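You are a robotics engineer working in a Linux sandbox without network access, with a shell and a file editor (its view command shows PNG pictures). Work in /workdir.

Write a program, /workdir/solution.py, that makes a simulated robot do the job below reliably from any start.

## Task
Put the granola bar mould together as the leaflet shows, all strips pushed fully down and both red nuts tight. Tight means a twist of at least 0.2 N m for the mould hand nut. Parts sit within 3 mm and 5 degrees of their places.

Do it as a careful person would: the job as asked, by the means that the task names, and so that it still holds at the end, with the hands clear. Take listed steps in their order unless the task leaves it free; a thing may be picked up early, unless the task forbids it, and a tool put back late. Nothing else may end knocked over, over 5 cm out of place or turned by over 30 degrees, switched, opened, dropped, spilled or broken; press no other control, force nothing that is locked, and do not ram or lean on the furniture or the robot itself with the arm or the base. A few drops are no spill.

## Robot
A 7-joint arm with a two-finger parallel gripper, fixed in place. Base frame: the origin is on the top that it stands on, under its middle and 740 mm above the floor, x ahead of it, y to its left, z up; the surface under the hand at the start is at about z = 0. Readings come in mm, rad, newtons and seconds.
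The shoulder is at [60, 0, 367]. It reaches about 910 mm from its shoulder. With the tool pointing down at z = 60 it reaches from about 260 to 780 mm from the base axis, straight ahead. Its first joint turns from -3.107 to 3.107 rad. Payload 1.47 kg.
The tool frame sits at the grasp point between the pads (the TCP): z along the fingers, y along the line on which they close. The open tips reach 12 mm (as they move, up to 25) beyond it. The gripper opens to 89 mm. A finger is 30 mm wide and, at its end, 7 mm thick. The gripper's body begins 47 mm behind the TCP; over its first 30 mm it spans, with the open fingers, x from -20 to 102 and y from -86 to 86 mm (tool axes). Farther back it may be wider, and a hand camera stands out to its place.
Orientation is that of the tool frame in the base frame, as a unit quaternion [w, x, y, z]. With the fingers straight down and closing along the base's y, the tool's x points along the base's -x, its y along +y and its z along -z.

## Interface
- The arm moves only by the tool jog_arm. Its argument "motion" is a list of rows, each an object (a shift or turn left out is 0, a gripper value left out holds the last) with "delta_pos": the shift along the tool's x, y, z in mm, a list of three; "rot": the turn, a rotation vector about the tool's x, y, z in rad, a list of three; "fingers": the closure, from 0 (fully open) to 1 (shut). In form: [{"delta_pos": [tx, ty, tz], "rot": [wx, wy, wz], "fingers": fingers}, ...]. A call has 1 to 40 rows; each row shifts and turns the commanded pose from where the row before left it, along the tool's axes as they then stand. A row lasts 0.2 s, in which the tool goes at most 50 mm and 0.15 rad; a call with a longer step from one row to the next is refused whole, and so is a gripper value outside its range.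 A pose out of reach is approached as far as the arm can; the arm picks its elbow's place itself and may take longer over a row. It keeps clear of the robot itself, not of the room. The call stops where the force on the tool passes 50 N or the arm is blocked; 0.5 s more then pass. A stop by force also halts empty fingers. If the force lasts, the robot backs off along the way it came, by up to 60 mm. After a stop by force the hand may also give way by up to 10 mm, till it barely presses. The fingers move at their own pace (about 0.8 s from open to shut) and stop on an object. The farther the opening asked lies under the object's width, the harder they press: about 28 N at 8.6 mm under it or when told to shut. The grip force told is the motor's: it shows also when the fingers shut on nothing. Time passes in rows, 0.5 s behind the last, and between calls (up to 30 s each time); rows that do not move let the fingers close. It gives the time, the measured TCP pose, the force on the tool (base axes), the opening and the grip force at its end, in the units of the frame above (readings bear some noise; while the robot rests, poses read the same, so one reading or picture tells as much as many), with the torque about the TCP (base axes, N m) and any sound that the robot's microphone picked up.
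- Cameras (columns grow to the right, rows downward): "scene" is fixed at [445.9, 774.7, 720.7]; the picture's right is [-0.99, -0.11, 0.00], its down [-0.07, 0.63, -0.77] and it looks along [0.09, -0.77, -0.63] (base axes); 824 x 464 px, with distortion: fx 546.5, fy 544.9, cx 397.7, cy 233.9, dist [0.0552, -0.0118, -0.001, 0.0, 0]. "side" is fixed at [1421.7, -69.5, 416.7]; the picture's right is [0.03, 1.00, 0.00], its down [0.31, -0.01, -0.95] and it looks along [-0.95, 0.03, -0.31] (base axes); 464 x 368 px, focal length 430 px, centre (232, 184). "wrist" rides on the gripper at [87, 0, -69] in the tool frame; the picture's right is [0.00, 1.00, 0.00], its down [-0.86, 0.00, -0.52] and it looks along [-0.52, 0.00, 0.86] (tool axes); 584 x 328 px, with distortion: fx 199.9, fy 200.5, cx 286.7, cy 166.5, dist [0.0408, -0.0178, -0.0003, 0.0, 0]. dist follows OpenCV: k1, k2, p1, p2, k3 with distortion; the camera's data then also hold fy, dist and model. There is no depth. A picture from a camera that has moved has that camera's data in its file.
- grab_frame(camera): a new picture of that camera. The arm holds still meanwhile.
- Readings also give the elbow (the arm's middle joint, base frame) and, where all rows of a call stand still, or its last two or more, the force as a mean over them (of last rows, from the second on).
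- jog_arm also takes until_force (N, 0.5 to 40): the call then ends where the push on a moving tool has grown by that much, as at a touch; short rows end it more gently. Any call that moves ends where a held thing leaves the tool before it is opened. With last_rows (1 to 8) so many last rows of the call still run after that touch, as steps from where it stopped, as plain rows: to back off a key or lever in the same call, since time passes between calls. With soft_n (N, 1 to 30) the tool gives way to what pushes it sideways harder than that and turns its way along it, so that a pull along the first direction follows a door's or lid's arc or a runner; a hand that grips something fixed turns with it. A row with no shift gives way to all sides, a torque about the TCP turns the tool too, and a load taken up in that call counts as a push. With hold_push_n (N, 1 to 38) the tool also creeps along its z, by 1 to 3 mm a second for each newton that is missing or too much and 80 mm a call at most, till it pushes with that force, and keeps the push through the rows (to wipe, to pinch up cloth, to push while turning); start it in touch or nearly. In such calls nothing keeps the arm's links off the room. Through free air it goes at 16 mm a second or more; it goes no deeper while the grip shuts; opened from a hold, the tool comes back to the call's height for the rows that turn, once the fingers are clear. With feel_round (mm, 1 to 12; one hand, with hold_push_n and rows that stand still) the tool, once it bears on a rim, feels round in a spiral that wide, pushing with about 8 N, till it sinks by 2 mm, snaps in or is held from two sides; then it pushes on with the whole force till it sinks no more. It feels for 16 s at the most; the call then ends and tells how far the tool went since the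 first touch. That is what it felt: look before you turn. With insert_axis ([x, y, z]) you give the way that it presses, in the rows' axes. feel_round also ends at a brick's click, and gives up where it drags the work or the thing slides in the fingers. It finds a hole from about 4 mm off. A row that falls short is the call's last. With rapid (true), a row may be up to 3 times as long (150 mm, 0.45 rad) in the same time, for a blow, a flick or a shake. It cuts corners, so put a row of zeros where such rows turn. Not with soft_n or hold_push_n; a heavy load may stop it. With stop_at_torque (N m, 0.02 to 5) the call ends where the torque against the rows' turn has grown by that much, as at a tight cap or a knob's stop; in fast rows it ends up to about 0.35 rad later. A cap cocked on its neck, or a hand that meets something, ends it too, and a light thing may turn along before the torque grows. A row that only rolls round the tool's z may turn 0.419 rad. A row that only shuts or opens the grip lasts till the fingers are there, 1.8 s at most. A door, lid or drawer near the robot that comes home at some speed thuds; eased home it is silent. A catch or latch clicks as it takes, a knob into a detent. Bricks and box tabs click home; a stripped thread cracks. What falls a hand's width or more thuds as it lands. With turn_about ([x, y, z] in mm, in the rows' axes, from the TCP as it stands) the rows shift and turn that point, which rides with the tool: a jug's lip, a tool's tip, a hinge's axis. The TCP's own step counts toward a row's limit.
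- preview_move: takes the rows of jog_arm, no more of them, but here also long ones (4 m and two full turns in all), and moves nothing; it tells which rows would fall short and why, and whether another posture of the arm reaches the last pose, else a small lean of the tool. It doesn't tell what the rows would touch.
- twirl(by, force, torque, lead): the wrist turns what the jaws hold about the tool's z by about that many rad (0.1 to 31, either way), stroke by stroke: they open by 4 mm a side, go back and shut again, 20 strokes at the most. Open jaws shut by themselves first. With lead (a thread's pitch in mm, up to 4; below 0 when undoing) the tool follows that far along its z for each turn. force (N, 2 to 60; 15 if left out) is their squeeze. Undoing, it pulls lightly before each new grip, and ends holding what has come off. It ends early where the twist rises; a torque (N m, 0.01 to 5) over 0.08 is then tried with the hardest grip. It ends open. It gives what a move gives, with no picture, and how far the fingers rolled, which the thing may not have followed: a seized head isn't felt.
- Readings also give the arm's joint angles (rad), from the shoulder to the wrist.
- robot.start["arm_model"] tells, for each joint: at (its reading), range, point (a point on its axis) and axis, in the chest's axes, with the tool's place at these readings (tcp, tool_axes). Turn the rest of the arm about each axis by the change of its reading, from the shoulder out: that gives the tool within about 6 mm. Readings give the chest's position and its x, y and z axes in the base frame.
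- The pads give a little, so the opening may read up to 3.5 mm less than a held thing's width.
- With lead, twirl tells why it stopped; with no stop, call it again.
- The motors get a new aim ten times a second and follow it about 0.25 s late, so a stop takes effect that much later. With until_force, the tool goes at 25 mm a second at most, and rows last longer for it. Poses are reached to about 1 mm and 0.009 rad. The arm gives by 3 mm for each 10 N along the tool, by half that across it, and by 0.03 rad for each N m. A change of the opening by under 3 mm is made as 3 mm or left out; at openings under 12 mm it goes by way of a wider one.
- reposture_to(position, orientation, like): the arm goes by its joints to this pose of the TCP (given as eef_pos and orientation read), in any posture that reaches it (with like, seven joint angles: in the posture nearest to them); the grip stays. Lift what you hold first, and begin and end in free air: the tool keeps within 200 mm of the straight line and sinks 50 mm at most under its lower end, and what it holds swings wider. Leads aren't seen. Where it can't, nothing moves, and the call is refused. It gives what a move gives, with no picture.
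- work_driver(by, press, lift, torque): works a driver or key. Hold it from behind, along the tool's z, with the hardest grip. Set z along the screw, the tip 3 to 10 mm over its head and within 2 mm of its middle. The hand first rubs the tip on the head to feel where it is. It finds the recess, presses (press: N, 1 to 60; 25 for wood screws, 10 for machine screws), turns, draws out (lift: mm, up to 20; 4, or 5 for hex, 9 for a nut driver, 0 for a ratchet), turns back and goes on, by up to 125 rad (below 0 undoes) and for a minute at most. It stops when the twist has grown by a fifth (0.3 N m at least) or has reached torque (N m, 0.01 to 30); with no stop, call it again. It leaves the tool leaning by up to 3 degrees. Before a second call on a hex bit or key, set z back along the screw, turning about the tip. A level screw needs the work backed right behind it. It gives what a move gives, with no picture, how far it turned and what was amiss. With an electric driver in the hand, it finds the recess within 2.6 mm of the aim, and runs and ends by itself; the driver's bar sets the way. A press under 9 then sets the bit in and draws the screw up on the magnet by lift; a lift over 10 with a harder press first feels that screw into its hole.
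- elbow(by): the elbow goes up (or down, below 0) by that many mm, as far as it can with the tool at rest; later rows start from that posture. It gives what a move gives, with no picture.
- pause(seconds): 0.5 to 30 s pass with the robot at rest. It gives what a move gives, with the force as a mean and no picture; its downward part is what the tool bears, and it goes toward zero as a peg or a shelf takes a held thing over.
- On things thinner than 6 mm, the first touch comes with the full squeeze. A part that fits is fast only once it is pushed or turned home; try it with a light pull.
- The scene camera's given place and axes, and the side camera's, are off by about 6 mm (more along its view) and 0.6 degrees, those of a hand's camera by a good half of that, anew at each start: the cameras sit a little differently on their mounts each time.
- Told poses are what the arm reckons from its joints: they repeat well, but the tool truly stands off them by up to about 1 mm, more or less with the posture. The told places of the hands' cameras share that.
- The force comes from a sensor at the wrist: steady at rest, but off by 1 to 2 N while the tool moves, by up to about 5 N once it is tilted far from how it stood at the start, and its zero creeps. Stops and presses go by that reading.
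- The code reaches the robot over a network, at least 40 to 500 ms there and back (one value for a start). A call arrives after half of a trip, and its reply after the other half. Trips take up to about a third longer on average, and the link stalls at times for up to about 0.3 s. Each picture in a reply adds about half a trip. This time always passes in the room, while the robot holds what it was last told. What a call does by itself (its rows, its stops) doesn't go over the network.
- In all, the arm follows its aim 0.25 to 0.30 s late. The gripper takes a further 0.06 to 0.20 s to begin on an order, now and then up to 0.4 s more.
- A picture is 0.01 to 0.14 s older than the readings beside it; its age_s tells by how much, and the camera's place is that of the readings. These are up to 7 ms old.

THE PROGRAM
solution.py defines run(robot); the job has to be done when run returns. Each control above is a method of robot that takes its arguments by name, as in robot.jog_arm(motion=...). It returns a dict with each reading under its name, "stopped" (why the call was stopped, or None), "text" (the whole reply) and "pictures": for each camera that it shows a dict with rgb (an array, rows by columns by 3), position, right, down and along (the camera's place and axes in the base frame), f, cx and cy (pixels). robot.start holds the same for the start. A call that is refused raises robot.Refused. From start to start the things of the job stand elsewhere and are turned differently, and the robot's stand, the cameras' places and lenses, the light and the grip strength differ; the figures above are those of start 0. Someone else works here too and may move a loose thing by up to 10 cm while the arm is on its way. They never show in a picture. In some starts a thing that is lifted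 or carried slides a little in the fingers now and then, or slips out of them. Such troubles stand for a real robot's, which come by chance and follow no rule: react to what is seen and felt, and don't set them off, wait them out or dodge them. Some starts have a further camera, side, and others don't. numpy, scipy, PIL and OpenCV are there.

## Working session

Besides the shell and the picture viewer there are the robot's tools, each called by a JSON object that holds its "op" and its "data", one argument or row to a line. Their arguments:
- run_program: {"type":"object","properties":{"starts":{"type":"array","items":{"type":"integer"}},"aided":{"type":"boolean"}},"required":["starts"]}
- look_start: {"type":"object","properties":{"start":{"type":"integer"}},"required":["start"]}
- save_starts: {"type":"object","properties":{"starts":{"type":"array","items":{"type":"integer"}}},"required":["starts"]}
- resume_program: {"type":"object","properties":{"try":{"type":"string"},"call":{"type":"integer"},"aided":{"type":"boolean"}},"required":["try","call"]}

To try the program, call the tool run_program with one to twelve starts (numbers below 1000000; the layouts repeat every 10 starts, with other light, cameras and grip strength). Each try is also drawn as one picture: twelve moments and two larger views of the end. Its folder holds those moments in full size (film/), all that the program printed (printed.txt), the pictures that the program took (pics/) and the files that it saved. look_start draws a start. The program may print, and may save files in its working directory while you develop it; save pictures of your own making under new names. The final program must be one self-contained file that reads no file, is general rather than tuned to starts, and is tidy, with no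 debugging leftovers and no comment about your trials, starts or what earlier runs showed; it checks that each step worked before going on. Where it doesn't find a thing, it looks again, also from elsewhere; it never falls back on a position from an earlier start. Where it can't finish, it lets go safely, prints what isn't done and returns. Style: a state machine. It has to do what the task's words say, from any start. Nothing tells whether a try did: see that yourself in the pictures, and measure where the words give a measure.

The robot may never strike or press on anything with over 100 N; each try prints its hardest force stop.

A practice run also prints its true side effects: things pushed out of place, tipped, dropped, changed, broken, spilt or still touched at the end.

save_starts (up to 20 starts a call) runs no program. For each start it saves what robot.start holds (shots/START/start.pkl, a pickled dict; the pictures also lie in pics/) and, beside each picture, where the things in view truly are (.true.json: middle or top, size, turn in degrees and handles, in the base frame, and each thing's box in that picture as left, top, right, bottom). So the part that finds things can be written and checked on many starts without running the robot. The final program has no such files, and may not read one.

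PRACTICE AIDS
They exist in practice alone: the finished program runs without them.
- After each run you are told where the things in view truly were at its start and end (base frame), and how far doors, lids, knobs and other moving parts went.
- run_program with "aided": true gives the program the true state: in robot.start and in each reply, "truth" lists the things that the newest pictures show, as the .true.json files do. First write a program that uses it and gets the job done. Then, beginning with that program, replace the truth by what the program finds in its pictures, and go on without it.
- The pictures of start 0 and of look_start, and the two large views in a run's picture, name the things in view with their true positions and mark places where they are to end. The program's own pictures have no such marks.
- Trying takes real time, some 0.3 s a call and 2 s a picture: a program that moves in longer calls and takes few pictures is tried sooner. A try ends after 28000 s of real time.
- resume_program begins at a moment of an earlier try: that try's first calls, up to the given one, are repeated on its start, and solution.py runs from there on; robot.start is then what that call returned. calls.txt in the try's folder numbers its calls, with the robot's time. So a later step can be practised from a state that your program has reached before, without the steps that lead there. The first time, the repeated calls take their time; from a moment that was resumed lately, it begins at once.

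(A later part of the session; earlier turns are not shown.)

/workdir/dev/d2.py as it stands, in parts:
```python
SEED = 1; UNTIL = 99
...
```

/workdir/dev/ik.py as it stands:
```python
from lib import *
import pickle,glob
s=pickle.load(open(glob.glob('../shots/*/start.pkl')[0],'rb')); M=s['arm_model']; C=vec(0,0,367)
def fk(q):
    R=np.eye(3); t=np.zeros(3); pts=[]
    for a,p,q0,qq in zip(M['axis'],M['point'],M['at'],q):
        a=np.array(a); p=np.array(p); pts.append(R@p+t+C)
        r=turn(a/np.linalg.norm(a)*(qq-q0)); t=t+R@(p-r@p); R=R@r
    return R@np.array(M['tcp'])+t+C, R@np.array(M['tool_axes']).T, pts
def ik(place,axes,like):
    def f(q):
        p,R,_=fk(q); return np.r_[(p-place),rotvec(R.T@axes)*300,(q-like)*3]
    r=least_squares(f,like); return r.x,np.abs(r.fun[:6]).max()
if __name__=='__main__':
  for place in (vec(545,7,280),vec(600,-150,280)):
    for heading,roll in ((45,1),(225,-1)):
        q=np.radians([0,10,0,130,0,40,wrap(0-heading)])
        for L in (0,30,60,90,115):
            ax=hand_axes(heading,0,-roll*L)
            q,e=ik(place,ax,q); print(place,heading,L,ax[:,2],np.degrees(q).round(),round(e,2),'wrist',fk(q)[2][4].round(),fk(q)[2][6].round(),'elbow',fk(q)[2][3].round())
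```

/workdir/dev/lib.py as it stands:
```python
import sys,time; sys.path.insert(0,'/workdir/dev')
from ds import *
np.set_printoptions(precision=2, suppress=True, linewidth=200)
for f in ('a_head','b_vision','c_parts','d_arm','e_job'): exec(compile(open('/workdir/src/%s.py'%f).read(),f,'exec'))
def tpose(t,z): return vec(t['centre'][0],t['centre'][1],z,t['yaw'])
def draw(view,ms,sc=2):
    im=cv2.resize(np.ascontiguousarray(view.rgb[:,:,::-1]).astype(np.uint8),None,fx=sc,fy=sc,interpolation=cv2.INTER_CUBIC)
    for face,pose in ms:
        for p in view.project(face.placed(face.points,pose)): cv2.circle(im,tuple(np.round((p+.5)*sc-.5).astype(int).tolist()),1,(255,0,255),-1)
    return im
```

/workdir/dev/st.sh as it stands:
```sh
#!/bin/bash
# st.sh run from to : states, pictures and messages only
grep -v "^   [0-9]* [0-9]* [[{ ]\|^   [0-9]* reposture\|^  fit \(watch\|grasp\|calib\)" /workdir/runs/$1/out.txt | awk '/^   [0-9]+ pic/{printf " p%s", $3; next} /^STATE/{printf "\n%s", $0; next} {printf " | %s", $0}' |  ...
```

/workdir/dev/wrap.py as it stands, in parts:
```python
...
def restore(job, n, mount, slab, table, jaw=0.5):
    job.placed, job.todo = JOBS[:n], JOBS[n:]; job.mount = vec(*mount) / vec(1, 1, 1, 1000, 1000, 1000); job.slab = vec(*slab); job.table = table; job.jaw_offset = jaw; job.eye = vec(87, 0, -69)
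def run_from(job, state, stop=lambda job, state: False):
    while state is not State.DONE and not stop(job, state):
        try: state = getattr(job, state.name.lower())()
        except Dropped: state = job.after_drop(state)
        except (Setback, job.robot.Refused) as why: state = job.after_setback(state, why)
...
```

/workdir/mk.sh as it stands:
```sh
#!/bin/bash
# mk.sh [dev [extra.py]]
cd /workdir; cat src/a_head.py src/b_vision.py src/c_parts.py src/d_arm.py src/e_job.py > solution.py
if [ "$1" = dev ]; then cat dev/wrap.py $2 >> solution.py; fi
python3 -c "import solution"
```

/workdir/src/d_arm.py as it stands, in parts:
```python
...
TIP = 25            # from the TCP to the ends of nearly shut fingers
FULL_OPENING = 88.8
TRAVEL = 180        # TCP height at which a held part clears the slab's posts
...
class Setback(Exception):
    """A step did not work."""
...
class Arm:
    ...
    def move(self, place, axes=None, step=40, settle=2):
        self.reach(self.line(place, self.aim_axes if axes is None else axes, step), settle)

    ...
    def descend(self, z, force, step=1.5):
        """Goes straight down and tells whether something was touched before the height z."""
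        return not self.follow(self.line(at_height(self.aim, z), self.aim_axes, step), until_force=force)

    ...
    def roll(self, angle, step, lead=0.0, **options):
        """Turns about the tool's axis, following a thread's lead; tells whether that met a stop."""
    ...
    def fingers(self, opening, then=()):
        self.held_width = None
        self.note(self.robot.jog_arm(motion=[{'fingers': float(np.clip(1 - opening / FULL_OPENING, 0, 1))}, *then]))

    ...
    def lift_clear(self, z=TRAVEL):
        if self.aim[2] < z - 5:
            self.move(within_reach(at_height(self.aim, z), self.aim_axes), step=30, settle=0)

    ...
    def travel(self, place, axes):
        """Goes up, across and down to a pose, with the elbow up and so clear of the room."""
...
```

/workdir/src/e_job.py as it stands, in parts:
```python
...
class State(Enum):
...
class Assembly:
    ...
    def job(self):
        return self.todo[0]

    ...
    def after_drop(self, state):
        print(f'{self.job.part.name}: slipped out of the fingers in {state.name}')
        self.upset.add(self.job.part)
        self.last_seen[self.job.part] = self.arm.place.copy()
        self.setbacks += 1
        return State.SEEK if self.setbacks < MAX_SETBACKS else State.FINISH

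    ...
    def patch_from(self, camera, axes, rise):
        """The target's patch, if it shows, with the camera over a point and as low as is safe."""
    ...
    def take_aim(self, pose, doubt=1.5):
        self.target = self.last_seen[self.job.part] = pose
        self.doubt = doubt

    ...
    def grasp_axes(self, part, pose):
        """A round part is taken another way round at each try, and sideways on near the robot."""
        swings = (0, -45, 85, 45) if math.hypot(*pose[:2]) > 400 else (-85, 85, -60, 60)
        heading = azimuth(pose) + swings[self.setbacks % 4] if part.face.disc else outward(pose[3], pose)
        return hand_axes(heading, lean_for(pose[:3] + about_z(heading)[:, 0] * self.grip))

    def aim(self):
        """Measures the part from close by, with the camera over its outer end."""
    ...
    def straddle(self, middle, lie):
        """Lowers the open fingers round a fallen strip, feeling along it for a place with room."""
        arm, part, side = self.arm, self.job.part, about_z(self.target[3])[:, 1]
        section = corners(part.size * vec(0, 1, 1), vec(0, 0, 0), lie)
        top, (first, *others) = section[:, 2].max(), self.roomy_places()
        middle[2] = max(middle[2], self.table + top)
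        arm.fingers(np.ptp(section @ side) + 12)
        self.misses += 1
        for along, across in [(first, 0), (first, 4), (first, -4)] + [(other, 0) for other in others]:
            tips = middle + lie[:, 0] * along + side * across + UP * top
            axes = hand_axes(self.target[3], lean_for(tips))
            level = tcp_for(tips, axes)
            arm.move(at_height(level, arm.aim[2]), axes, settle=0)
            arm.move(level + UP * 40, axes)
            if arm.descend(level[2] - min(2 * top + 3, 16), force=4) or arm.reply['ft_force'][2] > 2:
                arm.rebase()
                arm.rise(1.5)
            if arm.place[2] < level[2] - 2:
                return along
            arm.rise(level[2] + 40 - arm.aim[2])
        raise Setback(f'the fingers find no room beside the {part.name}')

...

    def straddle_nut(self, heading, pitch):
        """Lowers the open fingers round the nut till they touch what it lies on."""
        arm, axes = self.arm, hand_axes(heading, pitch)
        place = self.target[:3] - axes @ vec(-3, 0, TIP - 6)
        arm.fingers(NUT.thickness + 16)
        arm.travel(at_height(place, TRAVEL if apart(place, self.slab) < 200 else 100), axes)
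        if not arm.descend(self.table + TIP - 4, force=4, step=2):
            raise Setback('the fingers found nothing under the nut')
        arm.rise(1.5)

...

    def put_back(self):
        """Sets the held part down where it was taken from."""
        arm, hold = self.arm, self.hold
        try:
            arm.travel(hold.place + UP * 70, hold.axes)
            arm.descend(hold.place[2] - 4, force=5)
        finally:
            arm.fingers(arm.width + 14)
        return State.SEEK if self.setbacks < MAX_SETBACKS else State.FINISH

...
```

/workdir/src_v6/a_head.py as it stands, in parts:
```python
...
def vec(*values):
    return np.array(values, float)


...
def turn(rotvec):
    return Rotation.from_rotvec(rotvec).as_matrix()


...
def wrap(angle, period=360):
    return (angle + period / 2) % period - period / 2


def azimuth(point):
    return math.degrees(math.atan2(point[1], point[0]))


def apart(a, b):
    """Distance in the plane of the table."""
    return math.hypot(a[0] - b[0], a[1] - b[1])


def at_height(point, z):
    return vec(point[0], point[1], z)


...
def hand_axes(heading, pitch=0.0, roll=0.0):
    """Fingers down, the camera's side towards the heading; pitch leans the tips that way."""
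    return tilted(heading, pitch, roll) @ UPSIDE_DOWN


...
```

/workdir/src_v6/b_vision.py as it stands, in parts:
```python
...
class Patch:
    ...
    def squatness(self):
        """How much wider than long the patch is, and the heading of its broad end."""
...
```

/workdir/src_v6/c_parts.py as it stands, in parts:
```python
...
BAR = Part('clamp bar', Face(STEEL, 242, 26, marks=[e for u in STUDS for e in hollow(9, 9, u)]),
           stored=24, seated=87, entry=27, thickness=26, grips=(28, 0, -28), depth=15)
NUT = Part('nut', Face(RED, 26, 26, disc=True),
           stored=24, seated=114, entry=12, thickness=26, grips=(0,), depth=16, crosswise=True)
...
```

View /workdir/runs/043_start55/film.png

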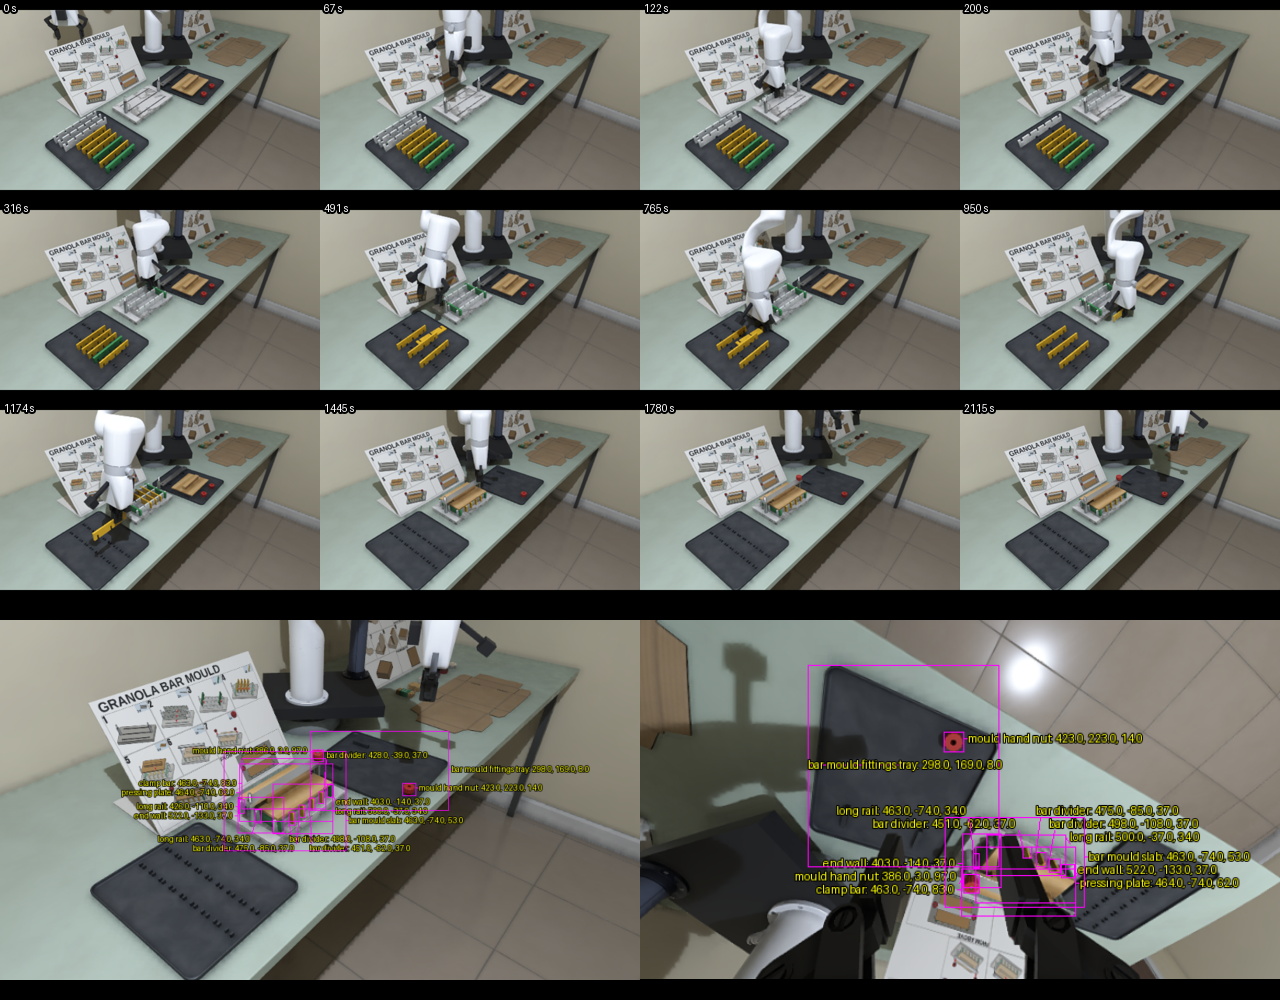

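```bash
cd /workdir; python3 - <<'EOF'
def sub(path, a, b):
    s=open(path).read(); assert s.count(a)==1, (path,a); open(path,'w').write(s.replace(a,b))
C,E='src/c_parts.py','src/e_job.py'
sub(C,'grips=(28, 0, -28)','grips=(28, 28, 0, 40)')
sub(E,'''        for along, across in [(first, 0), (first, 4), (first, -4)] + [(other, 0) for other in others]:
''','''        for along, across in tries:
''')
sub(E,'''        self.misses += 1
''','''        tries = [(first, across) for across in np.roll((0, 4, -4), self.misses)] + [(other, 0) for other in others]
        self.misses += 1
''')
s=open(E).read()
i=s.index('    def straddle_nut('); j=s.index('    def put_back(')
s=s[:i]+'''    def onto_nut(self, pitch, opening):
        """Lowers the fingers at a fallen nut till they touch something."""
        arm, axes = self.arm, hand_axes(self.target[3], pitch)
        place = self.target[:3] - axes @ vec(-3, 0, TIP - 6)
        arm.fingers(opening)
        arm.travel(at_height(place, TRAVEL if apart(place, self.slab) < 200 else 100), axes)
        if not arm.descend(self.table + TIP - 4, force=4, step=2):
            raise Setback('the fingers found nothing under them')
        arm.rise(1.5)

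    def study_nut(self):
        """Sees whether a fallen nut lies on its side; if not, feels whether its knob is on top."""
        arm = self.arm
        arm.lift_clear()
        arm.fingers(FULL_OPENING)
        for rise in (50, 15 * (self.setbacks % 3)):
            patch = self.patch_from(self.target[:3], self.grasp_axes(NUT, self.target), rise)
            if not patch:
                raise Setback('the nut is no longer where it was seen')
            self.take_aim(patch.pose)
        squatness, self.target[3] = patch.squatness()
        if squatness > 1.18:
            return State.TIP_NUT
        self.target[3] = azimuth(self.grasp_axes(NUT, self.target)[:, 0])
        self.onto_nut(pitch=0, opening=0)
        top = arm.aim[2] - TIP - 1.5
        arm.fingers(NUT.thickness + 16)
        arm.descend(top + TIP - 5.5, force=4)
        arm.fingers(0)
        width = arm.width
        arm.fingers(NUT.thickness + 16)
        arm.rise(25)
        if width < 10:
            raise Setback('the fingers did not shut on the nut')
        if width < NUT.thickness - 3:
            return State.TIP_NUT
        self.target[2] = top
        return State.GRASP

    def tip_nut(self):
        """Turns the nut's far end up by nearly a quarter turn, and sets it down where it once stood."""
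        arm, spot = self.arm, self.hold.part_pose
        self.onto_nut(pitch=-20, opening=NUT.thickness + 16)
        arm.fingers(0)
        if abs(arm.width - NUT.thickness) > 3:
            arm.fingers(NUT.thickness + 16)
            raise Setback('the fingers did not shut on the nut')
        arm.held_width = arm.width
        arm.rise(22)
        heading = azimuth(spot) + math.copysign(90, wrap(azimuth(spot) - azimuth(self.slab)))
        arm.travel(at_height(spot, TRAVEL), hand_axes(heading))
        axes = hand_axes(heading, 55)
        arm.travel(at_height(spot, spot[2] + 20) - axes @ vec(-3, 0, TIP - 6), axes)
        arm.descend(self.table, force=3)
        arm.rise(1)
        arm.fingers(NUT.thickness + 10)
        arm.rise(40, step=8)
        self.take_aim(spot.copy())
        return State.STUDY_NUT

'''+s[j:]
open(E,'w').write(s)
EOF
grep "fit calibrate" runs/043_start55/out.txt runs/043_start39/out.txt runs/043_start54/out.txt| cut -c1-170; for s in 55 39 54; do grep "STATE SEAT" runs/043_start$s/out.txt | tail -1; dev/st.sh 043_start$s | grep -B1 -A30 "FORCED DROP nut" | grep -v "SEEK\|CARRY nut call [0-9]* p" | head -9 | cut -c1-150; done;  dev/st.sh 043_start37 | grep -B1 -A3 "FORCED DROP nut"
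```

```text
runs/043_start55/out.txt:  fit calibrate [462.87 -73.73  21.49 135.  ] [0.91 0.96 0.94 0.85 0.99 0.99] [ 1.78 -2.14  1.21 -0.98 -1.39 -4.12]
runs/043_start55/out.txt:  fit calibrate [462.85 -73.74  21.55 135.03] [0.89 0.97 0.95 0.87 1.   1.  ] [ 2.06 -2.14  1.27 -1.1  -2.08 -5.02]
runs/043_start39/out.txt:  fit calibrate [464.11 -74.6   22.12 134.99] [0.83 0.95 0.95 0.86 0.99 0.98] [ 3.07 -1.49  4.03 -0.82 -7.52 -4.64]
runs/043_start39/out.txt:  fit calibrate [464.18 -74.59  22.18 134.99] [0.83 0.96 0.95 0.87 0.99 0.99] [ 2.78 -1.98  4.   -2.55 -6.51 -4.24]
runs/043_start54/out.txt:  fit calibrate [463.37 -74.06  21.61 134.99] [0.85 0.96 0.93 0.88 1.   0.99] [-1.18  0.5   7.91 -4.44 -3.43 -1.31]
runs/043_start54/out.txt:  fit calibrate [463.4  -74.09  21.69 135.02] [0.85 0.96 0.94 0.87 1.   0.99] [-1.31  0.4   7.83 -4.99 -2.83 -1.63]
STATE SEAT nut call 689 (array([462.88, -73.97,  21.4 , 135.01]), 'table -0.6 jaw 0.39')
108: GRASP nut call 784 [420.37 219.19 24. 0. ] p108
109: CARRY nut call 791 | FORCED DROP nut [420.3 219.3 131. ] | nut: slipped out of the fingers in CARRY
111: STUDY_NUT nut call 800 [247.88 42.9 13.4 45. ] p110 p111
112: TIP_NUT nut call 810 [249.93 44.86 13.4 125.43]
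113: STUDY_NUT nut call 829 [420.41 219.11 23.4 27.66] p112 p113 | STUDY_NUT: the fingers did not shut on the nut
115: STUDY_NUT nut call 854 [421.34 221.74 13.4 180. ] p115 p116 | STUDY_NUT: the fingers did not shut on the nut
117: STUDY_NUT nut call 877 [422.34 221.58 13.4 90. ] p118 p119 | STUDY_NUT: the fingers did not shut on the nut
119: STUDY_NUT nut call 900 [422.44 221.9 13.4 90. ] p121 p122 | STUDY_NUT: the fingers did not shut on the nut
121: STUDY_NUT nut call 923 [421.24 222.62 13.4 180. ] p124 p125 | STUDY_NUT: the fingers did not shut on the nut
STATE SEAT nut call 728 (array([463.32, -77.43,  22.1 , 133.79]), 'table 0.1 jaw 0.42')
83: GRASP nut call 473 [339.08 262.55 24.58 0. ] p68
84: CARRY nut call 480 | FORCED DROP nut [338.8 262.6 154.8] | nut: slipped out of the fingers in CARRY
86: STUDY_NUT nut call 488 [400.34 194.76 14.1 90. ] p70 p71 | STUDY_NUT: the fingers did not shut on the nut
88: STUDY_NUT nut call 511 [399.68 196.68 14.1 180. ] p73 p74 | STUDY_NUT: the fingers did not shut on the nut
90: STUDY_NUT nut call 534 [399.1 196.58 14.1 180. ] p76 p77 | STUDY_NUT: the fingers did not shut on the nut
92: STUDY_NUT nut call 557 [399.92 196.58 14.1 45. ] p79 p80
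93: GRASP nut call 575 [399.92 197.14 23.3 26.24] p81
95: SEAT nut call 585 
96: SCREW nut call 592 | nut turned with 0.42 N m
STATE SEAT nut call 814 (array([463.14, -74.63,  21.5 , 135.1 ]), 'table -0.5 jaw 0.35')
100: GRASP nut call 727 [402.95 194.18 24.02 0. ] p92
101: CARRY nut call 734 | FORCED DROP nut [403.3 194. 155.7] | nut: slipped out of the fingers in CARRY
103: STUDY_NUT nut call 742 [368.46 169.88 13.5 45. ] p94 p95
104: TIP_NUT nut call 750 [369.39 169.51 13.5 134.07]
105: STUDY_NUT nut call 765 [403.16 193.74 23.5 25.88] p96 p97 | STUDY_NUT: the fingers did not shut on the nut
107: STUDY_NUT nut call 790 [374.7 111.64 13.5 180. ] p99 p100
108: GRASP nut call 804 [375.83 113.49 23. -43.2 ] p101
110: SEAT nut call 814 
111: SCREW nut call 820 | nut turned with 0.41 N m
99: GRASP nut call 619 [376.48 226.4 24.02 0. ] p80
100: CARRY nut call 626 | FORCED DROP nut [377.1 226.3 105.4] | nut: slipped out of the fingers in CARRY
101: SEEK nut call 630 p81 p82 p83 p84 p85 p86 p87 p88 | SEEK: no loose nut is in view
102: SEEK nut call 653 p89 p90 p91 p92 p93 p94 p95 p96 | SEEK: no loose nut is in view
103: SEEK nut call 670 p97 p98 p99 p100 p101 p102 p103 p104 | SEEK: no loose nut is in view
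```

```bash
cd /workdir; cat > dev/x7.py <<'EOF'
# repeated nut drops
def dev_main(job):
    restore(job, N, MOUNT, SLABP, TABLE); job.last_seen[NUT] = vec(*HINT, 24, 0); job.last_seen[BAR] = vec(270, 40, 24, 0)
    arm = job.arm; rng = np.random.default_rng(SEED); state = State.SEEK
    for k in range(DROPS):
        run_from(job, State.SEEK, lambda job, state: state is State.CARRY)
        if arm.held_width is None: return
        print('GOT IT after setbacks', job.setbacks, job.hold.part_pose); job.setbacks = 0
        if k == 0: home = job.hold
        job.hold = home
        arm.travel(at_height(home.place, rng.uniform(50, 120)), home.axes)
        arm.move(arm.aim, arm.aim_axes @ turn([rng.uniform(-.1, .1), rng.uniform(-.2, .2), 0]), settle=0)
        arm.fingers(36); print('FORCED DROP', arm.place); arm.rise(25); job.after_drop(State.CARRY)
    run_from(job, State.SEEK)
EOF
cat > dev/x7a.py <<'EOF'
N = 12; MOUNT = (2.06, -2.14, 1.27, -1.1, -2.08, -5.02); SLABP = (462.88, -73.97, 21.4, 135.01); TABLE = -0.6; HINT = (420, 220); SEED = 1; DROPS = 7
EOF
./mk.sh dev "dev/x7.py dev/x7a.py"
```

```text
(no output)
```

{"op": "resume_program", "data": {
  "try": "043_start55",
  "call": 775
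}}

```text
start 55: the program ran to its end; ended at 2067 s after 261 calls; force stops 0; side effects: mould nut0 on the floor; picture: runs/044_start55/film.png
truly, at the start (base frame, mm): end wall middle [782.0, -162.0, 19.0], turned 137.0 degrees; bar divider middle [761.0, -184.0, 19.0], turned 137.0 degrees; end wall middle [740.0, -207.0, 19.0], turned 137.0 degrees; bar divider middle [718.0, -230.0, 19.0], turned 137.0 degrees; bar divider middle [697.0, -252.0, 19.0], turned 137.0 degrees; bar divider middle [676.0, -275.0, 19.0], turned 137.0 degrees; long rail middle [655.0, -298.0, 22.0], turned 137.0 degrees; long rail middle [634.0, -321.0, 22.0], turned 137.0 degrees; long rail middle [613.0, -343.0, 22.0], turned 137.0 degrees; pressing plate middle [323.0, 175.0, 21.0], turned 140.0 degrees; clamp bar middle [240.0, 101.0, 20.0], turned 140.0 degrees; mould hand nut middle [420.0, 220.0, 14.0], turned 140.0 degrees; mould hand nut middle [352.0, 278.0, 14.0], turned 140.0 degrees; bar mould leaflet middle [325.0, -266.0, 133.0], turned 135.0 degrees; bar mould slab middle [463.0, -74.0, 53.0], turned 135.0 degrees
truly, at the end (base frame, mm): end wall middle [403.0, -14.0, 37.0], turned -135.0 degrees; bar divider middle [498.0, -108.0, 37.0], turned -135.0 degrees; end wall middle [522.0, -133.0, 37.0], turned -135.0 degrees; bar divider middle [451.0, -62.0, 37.0], turned -135.0 degrees; bar divider middle [428.0, -39.0, 37.0], turned -135.0 degrees; bar divider middle [475.0, -85.0, 37.0], turned -135.0 degrees; long rail middle [426.0, -110.0, 34.0], turned 135.0 degrees; long rail middle [500.0, -37.0, 34.0], turned 135.0 degrees; long rail middle [463.0, -74.0, 34.0], turned 135.0 degrees; pressing plate middle [464.0, -74.0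, 62.0], turned 135.0 degrees; clamp bar middle [463.0, -74.0, 83.0], turned 135.0 degrees; mould hand nut middle [-269.0, 1100.0, -727.0], turned 15.0 degrees; mould hand nut middle [386.0, 3.0, 97.0], turned 134.0 degrees; bar mould fittings tray middle [298.0, 169.0, 8.0], turned 140.0 degrees
GOT IT after setbacks 0 [421.02 218.52  23.4   27.54]
FORCED DROP [421.6 218.7  85.7]
nut: slipped out of the fingers in CARRY
GOT IT after setbacks 1 [423.5  210.46  23.4  -18.53]
FORCED DROP [421.6 218.6 116.2]
nut: slipped out of the fingers in CARRY
GOT IT after setbacks 1 [424.02 210.56  23.4  -18.06]
FORCED DROP [421.5 219.5 107.9]
nut: slipped out of the fingers in CARRY
SEEK: no loose nut is in view
SEEK: no loose nut is in view
SEEK: no loose nut is in view
SEEK: no loose nut is in view
not done: nut
```

```bash
cd /workdir; dev/st.sh 044_start55 | cut -c1-140 | head -26; grep -c blocked runs/044_start55/out.txt; sed -i 's/SEED = 1/SEED = 5/; s/DROPS = 7/DROPS = 5/' dev/x7a.py; ./mk.sh dev "dev/x7.py dev/x7a.py"
```

```text
1: 
2: SEEK nut call 0 p0
3: AIM nut call 5 [419.85 219.51 23.44 0. ] p1
4: GRASP nut call 8 [420.56 219.39 23.98 0. ] p2 | GOT IT after setbacks 0 [421.02 218.52 23.4 27.54] | FORCED DROP [421.6 218.7 85.7] | nut
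5: SEEK nut call 21 p3
6: STUDY_NUT nut call 27 [334.02 248.58 13.4 45. ] p4 p5
7: TIP_NUT nut call 46 [334.39 248.58 13.4 -8.37]
8: STUDY_NUT nut call 62 [421.02 218.52 23.4 27.54] p6 p7
9: TIP_NUT nut call 71 [417.7 215.63 13.4 119.72]
10: STUDY_NUT nut call 89 [421.02 218.52 23.4 27.54] p8 p9
11: GRASP nut call 109 [423.77 211.28 23.3 -18.5 ] p10 | GOT IT after setbacks 1 [423.5 210.46 23.4 -18.53] | FORCED DROP [421.6 218.6 116.2
12: SEEK nut call 122 p11
13: STUDY_NUT nut call 128 [378.61 211.18 13.4 153.43] p12 p13
14: TIP_NUT nut call 136 [ 378.82 211.79 13.4 -112.39]
15: STUDY_NUT nut call 152 [421.02 218.52 23.4 27.54] p14 p15
16: GRASP nut call 172 [424.19 211.09 23. -18.54] p16 | GOT IT after setbacks 1 [424.02 210.56 23.4 -18.06] | FORCED DROP [421.5 219.5 107.9
17: SEEK nut call 185 p17 p18 p19 p20 p21 p22 p23 p24 | SEEK: no loose nut is in view
18: SEEK nut call 209 p25 p26 p27 p28 p29 p30 p31 p32 | SEEK: no loose nut is in view
19: SEEK nut call 226 p33 p34 p35 p36 p37 p38 p39 p40 | SEEK: no loose nut is in view
20: SEEK nut call 243 p41 p42 p43 p44 p45 p46 p47 p48 | SEEK: no loose nut is in view
21: FINISH nut call 260 | not done: nut
0
```

{"op": "resume_program", "data": {
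  "try": "043_start55",
  "call": 775
}}

```text
start 55: the program ran to its end; ended at 2560 s after 505 calls; force stops 0; side effects: none; picture: runs/045_start55/film.png
truly, at the start (base frame, mm): end wall middle [782.0, -162.0, 19.0], turned 137.0 degrees; bar divider middle [761.0, -184.0, 19.0], turned 137.0 degrees; end wall middle [740.0, -207.0, 19.0], turned 137.0 degrees; bar divider middle [718.0, -230.0, 19.0], turned 137.0 degrees; bar divider middle [697.0, -252.0, 19.0], turned 137.0 degrees; bar divider middle [676.0, -275.0, 19.0], turned 137.0 degrees; long rail middle [655.0, -298.0, 22.0], turned 137.0 degrees; long rail middle [634.0, -321.0, 22.0], turned 137.0 degrees; long rail middle [613.0, -343.0, 22.0], turned 137.0 degrees; pressing plate middle [323.0, 175.0, 21.0], turned 140.0 degrees; clamp bar middle [240.0, 101.0, 20.0], turned 140.0 degrees; mould hand nut middle [420.0, 220.0, 14.0], turned 140.0 degrees; mould hand nut middle [352.0, 278.0, 14.0], turned 140.0 degrees; bar mould leaflet middle [325.0, -266.0, 133.0], turned 135.0 degrees; bar mould slab middle [463.0, -74.0, 53.0], turned 135.0 degrees
truly, at the end (base frame, mm): end wall middle [403.0, -14.0, 37.0], turned -135.0 degrees; bar divider middle [498.0, -108.0, 37.0], turned -135.0 degrees; end wall middle [522.0, -133.0, 37.0], turned -135.0 degrees; bar divider middle [451.0, -62.0, 37.0], turned -135.0 degrees; bar divider middle [427.0, -39.0, 37.0], turned -135.0 degrees; bar divider middle [475.0, -85.0, 37.0], turned -135.0 degrees; long rail middle [426.0, -110.0, 34.0], turned 135.0 degrees; long rail middle [500.0, -37.0, 34.0], turned 135.0 degrees; long rail middle [463.0, -74.0, 34.0], turned 135.0 degrees; pressing plate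 middle [463.0, -74.0, 62.0], turned 135.0 degrees; clamp bar middle [462.0, -74.0, 83.0], turned 135.0 degrees; mould hand nut middle [540.0, -151.0, 97.0], turned 168.0 degrees; mould hand nut middle [386.0, 3.0, 97.0], turned 132.0 degrees; bar mould slab middle [463.0, -74.0, 53.0], turned 135.0 degrees; bar mould fittings tray middle [286.0, 163.0, 8.0], turned 136.0 degrees; bar mould leaflet middle [325.0, -266.0, 133.0], turned 135.0 degrees
FORCED DROP [420.2 219.1  78.5]
nut: slipped out of the fingers in CARRY
GOT IT after setbacks 1 [422.84 211.45  23.4  -18.64]
FORCED DROP [421.  219.4 120.5]
nut: slipped out of the fingers in CARRY
TIP_NUT: the arm fell short of its aim (out of reach)
PUT_BACK: it found no way there; nothing moved
GOT IT after setbacks 3 [427.48 209.81  23.42  71.45]
FORCED DROP [420.7 219.2  79.9]
nut: slipped out of the fingers in CARRY
SEAT: it found no way there; nothing moved
nut turned with 0.45 N m
nut turned with 0.53 N m
the mould is put together
```

```bash
cd /workdir; dev/st.sh 045_start55 | cut -c1-130; grep -n "no way there" -B14 runs/045_start55/out.txt | cut -c1-190
```

```text
1: 
2: SEEK nut call 0 p0
3: AIM nut call 5 [420.08 219.54 23.44 0. ] p1
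4: GRASP nut call 8 [420.38 219.38 24.01 0. ] p2 | GOT IT after setbacks 0 [420.76 218.65 23.4 27.66] | FORCED DROP [420.7 219.3 1
5: SEEK nut call 21 p3
6: STUDY_NUT nut call 27 [405.66 174.56 13.4 135. ] p4 p5
7: TIP_NUT nut call 35 [ 405.35 175.94 13.4 -124.46]
8: STUDY_NUT nut call 51 [420.76 218.65 23.4 27.66] p6 p7
9: GRASP nut call 71 [423.36 213.44 23. -18.24] p8 | GOT IT after setbacks 1 [423.24 213.08 23.4 -18.3 ] | FORCED DROP [421.1 219.
10: SEEK nut call 84 p9
11: STUDY_NUT nut call 90 [379.02 235.1 13.4 90. ] p10 p11
12: TIP_NUT nut call 98 [380.1 234.9 13.4 176.94]
13: STUDY_NUT nut call 114 [420.76 218.65 23.4 27.66] p12 p13
14: GRASP nut call 134 [423.01 214.21 23.1 -18.14] p14 | GOT IT after setbacks 1 [422.72 213.32 23.4 -18.19] | FORCED DROP [420.2 
15: SEEK nut call 147 p15
16: STUDY_NUT nut call 153 [366.09 246.94 13.4 63.43] p16 p17
17: TIP_NUT nut call 161 [367.5 245.83 13.4 158.24]
18: STUDY_NUT nut call 177 [420.76 218.65 23.4 27.66] p18 p19
19: GRASP nut call 197 [423.06 212.11 22.9 -18.37] p20 | GOT IT after setbacks 1 [422.84 211.45 23.4 -18.64] | FORCED DROP [421. 2
20: SEEK nut call 210 p21
21: STUDY_NUT nut call 216 [321.02 101.98 13.4 90. ] p22 p23
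22: TIP_NUT nut call 226 [ 324.49 105.38 13.4 -127.73] | TIP_NUT: the arm fell short of its aim (out of reach)
23: PUT_BACK nut call 237 | PUT_BACK: it found no way there; nothing moved
24: SEEK nut call 241 p24
25: STUDY_NUT nut call 245 [290.86 334.7 13.4 135. ] p25 p26
26: TIP_NUT nut call 253 [291.05 331.54 13.4 45.11]
27: STUDY_NUT nut call 269 [420.76 218.65 23.4 27.66] p27 p28
28: GRASP nut call 289 [424.72 210.74 23.1 71.39] p29 | GOT IT after setbacks 3 [427.48 209.81 23.42 71.45] | FORCED DROP [420.7 2
29: SEEK nut call 302 p30
30: STUDY_NUT nut call 307 [306.14 74.36 13.4 180. ] p31 p32
31: TIP_NUT nut call 313 [307.26 78.45 13.4 -89.31]
32: STUDY_NUT nut call 328 [420.76 218.65 23.4 27.66] p33 p34
33: GRASP nut call 348 [415.99 223.77 23.3 -16.72] p35
34: CARRY nut call 355 p36
35: SEAT nut call 358 | SEAT: it found no way there; nothing moved
36: PUT_BACK nut call 361 
37: SEEK nut call 368 p37
38: STUDY_NUT nut call 373 [415.06 226.82 13.4 135. ] p38 p39
39: GRASP nut call 392 [415.51 226.55 23.8 113.6 ] p40
40: CARRY nut call 399 p41
41: SEAT nut call 402 
42: SCREW nut call 408 | nut turned with 0.45 N m
43: CHECK nut call 478 | nut is in place
44: RETIGHTEN call 484 p42 | nut turned with 0.53 N m
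45: FINISH call 503 | the mould is put together
266-   229 34  [318.6, 98.1, 180.2] F [-0.4, 0.8, 1.6] Tz -0.08 w 41.6 t 1996.6 J [ 18 -32   2 179  36  20 116]  
267-   230 5  [318.7, 98.2, 100.5] F [-0.2, 0.4, 1.9] Tz -0.04 w 41.6 t 1999.1 J [107 -21 -92 178  29 -16 111]  
268-   231 40 {'until_force': 4} [318.3, 98.0, 31.9] F [0.2, 0.4, 1.9] Tz -0.03 w 41.6 t 2007.2 J [ 138  -46 -130  170   27  -39   99] stopped in row 36: the force on the tool changed by as 
269-   232 1  [318.4, 97.8, 33.0] F [-0.1, 0.6, 1.8] Tz -0.05 w 41.6 t 2008.3 J [ 138  -46 -129  171   27  -39   99]  
270-   233 1  [319.0, 97.8, 33.5] F [-0.3, 1.1, 1.4] Tz -0.07 w 27.1 t 2009.8 J [ 138  -45 -129  171   27  -39   99]  
271-   234 2  [318.4, 97.7, 54.8] F [-0.3, 0.8, 1.3] Tz -0.07 w 27.1 t 2011.1 J [ 134  -38 -122  173   30  -33  102]  
272-   235 5  [318.6, 98.0, 180.2] F [-0.2, 0.6, 1.4] Tz -0.05 w 27.1 t 2013.6 J [100 -47 -67 160 113 -40  35]  
273-   236 36  [410.0, 202.7, 179.3] F [0.3, 0.7, 1.6] Tz -0.05 w 27.1 t 2020.7 J [ 159  -84  -85  115   97  -95 -175]  
274-   237 4  [408.3, 203.0, 212.1] F [0.3, 0.9, 1.8] Tz -0.03 w 27.1 t 2022.0 J [ 159  -80  -83  114  102  -95 -175]  
275-TIP_NUT: the arm fell short of its aim (out of reach)
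276-STATE PUT_BACK nut call 237 
277-   238 10  [420.5, 219.5, 179.7] F [0.4, 0.5, 1.4] Tz -0.03 w 27.1 t 2025.1 J [ 161  -65  -98  109  112  -75 -122]  
278-   239 4  [420.3, 218.9, 280.1] F [0.3, 0.2, 1.3] Tz -0.05 w 27.1 t 2026.8 J [ 160  -56  -91  102  123  -83 -128]  
279-   241 1  [420.6, 219.3, 280.2] F [0.3, 0.4, 1.7] Tz -0.04 w 40.7 t 2028.7 J [ 160  -56  -91  102  123  -83 -128]  thud
280:PUT_BACK: it found no way there; nothing moved
--
404-   351 3  [415.6, 223.3, 83.4] F [0.9, 0.4, 2.0] Tz -0.03 w 42.3 t 2257.3 J [-99 -30 135 136  46  29  15]  
405-   352 18 {'until_force': 7} [415.7, 224.4, 34.5] F [0.2, 1.1, 6.1] Tz -0.01 w 42.3 t 2261.8 J [-107  -37  146  133   56   25    8]  
406-   353 1  [416.5, 224.6, 35.9] F [0.0, 1.2, 9.0] Tz -0.03 w 26.5 t 2263.3 J [-107  -37  145  133   56   25    9]  
407-   354 pic 35
408-  fit grasp [415.2  224.67  23.77 -16.72] [0.75 0.5  1.   0.75] 
409-   355 2  [415.4, 223.7, 55.0] F [0.6, 1.0, 1.6] Tz -0.04 w 26.5 t 2265.2 J [-103  -34  141  134   52   27   12]  
410-STATE CARRY nut call 355 
411-   356 5  [415.7, 223.2, 180.6] F [0.9, 0.9, 1.9] Tz -0.05 w 26.5 t 2267.1 J [-79 -13 111 138  20  39  34]  
412-   357 10  [453.8, -82.8, 189.9] F [0.9, 0.9, 1.8] Tz -0.03 w 26.5 t 2270.0 J [-113   -3  102  141    6   39  -61]  
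413-   358 pic 36
414-  fit watch_slab [462.67 -73.93  21.36 135.05] [1.   0.08 0.68 0.61] 
415-STATE SEAT nut call 358 (array([462.77, -73.95,  21.4 , 135.03]), 'table -0.6 jaw 0.50')
416-   359 5  [533.1, -144.3, 182.8] F [0.6, 1.0, 1.8] Tz -0.03 w 26.5 t 2272.5 J [-144  -28  124  120   32   48  -84]  
417-   360 4  [533.0, -144.4, 279.7] F [0.8, 1.0, 1.4] Tz -0.04 w 26.5 t 2274.2 J [-136  -17  114  115   19   59  -76]  
418:SEAT: it found no way there; nothing moved
```

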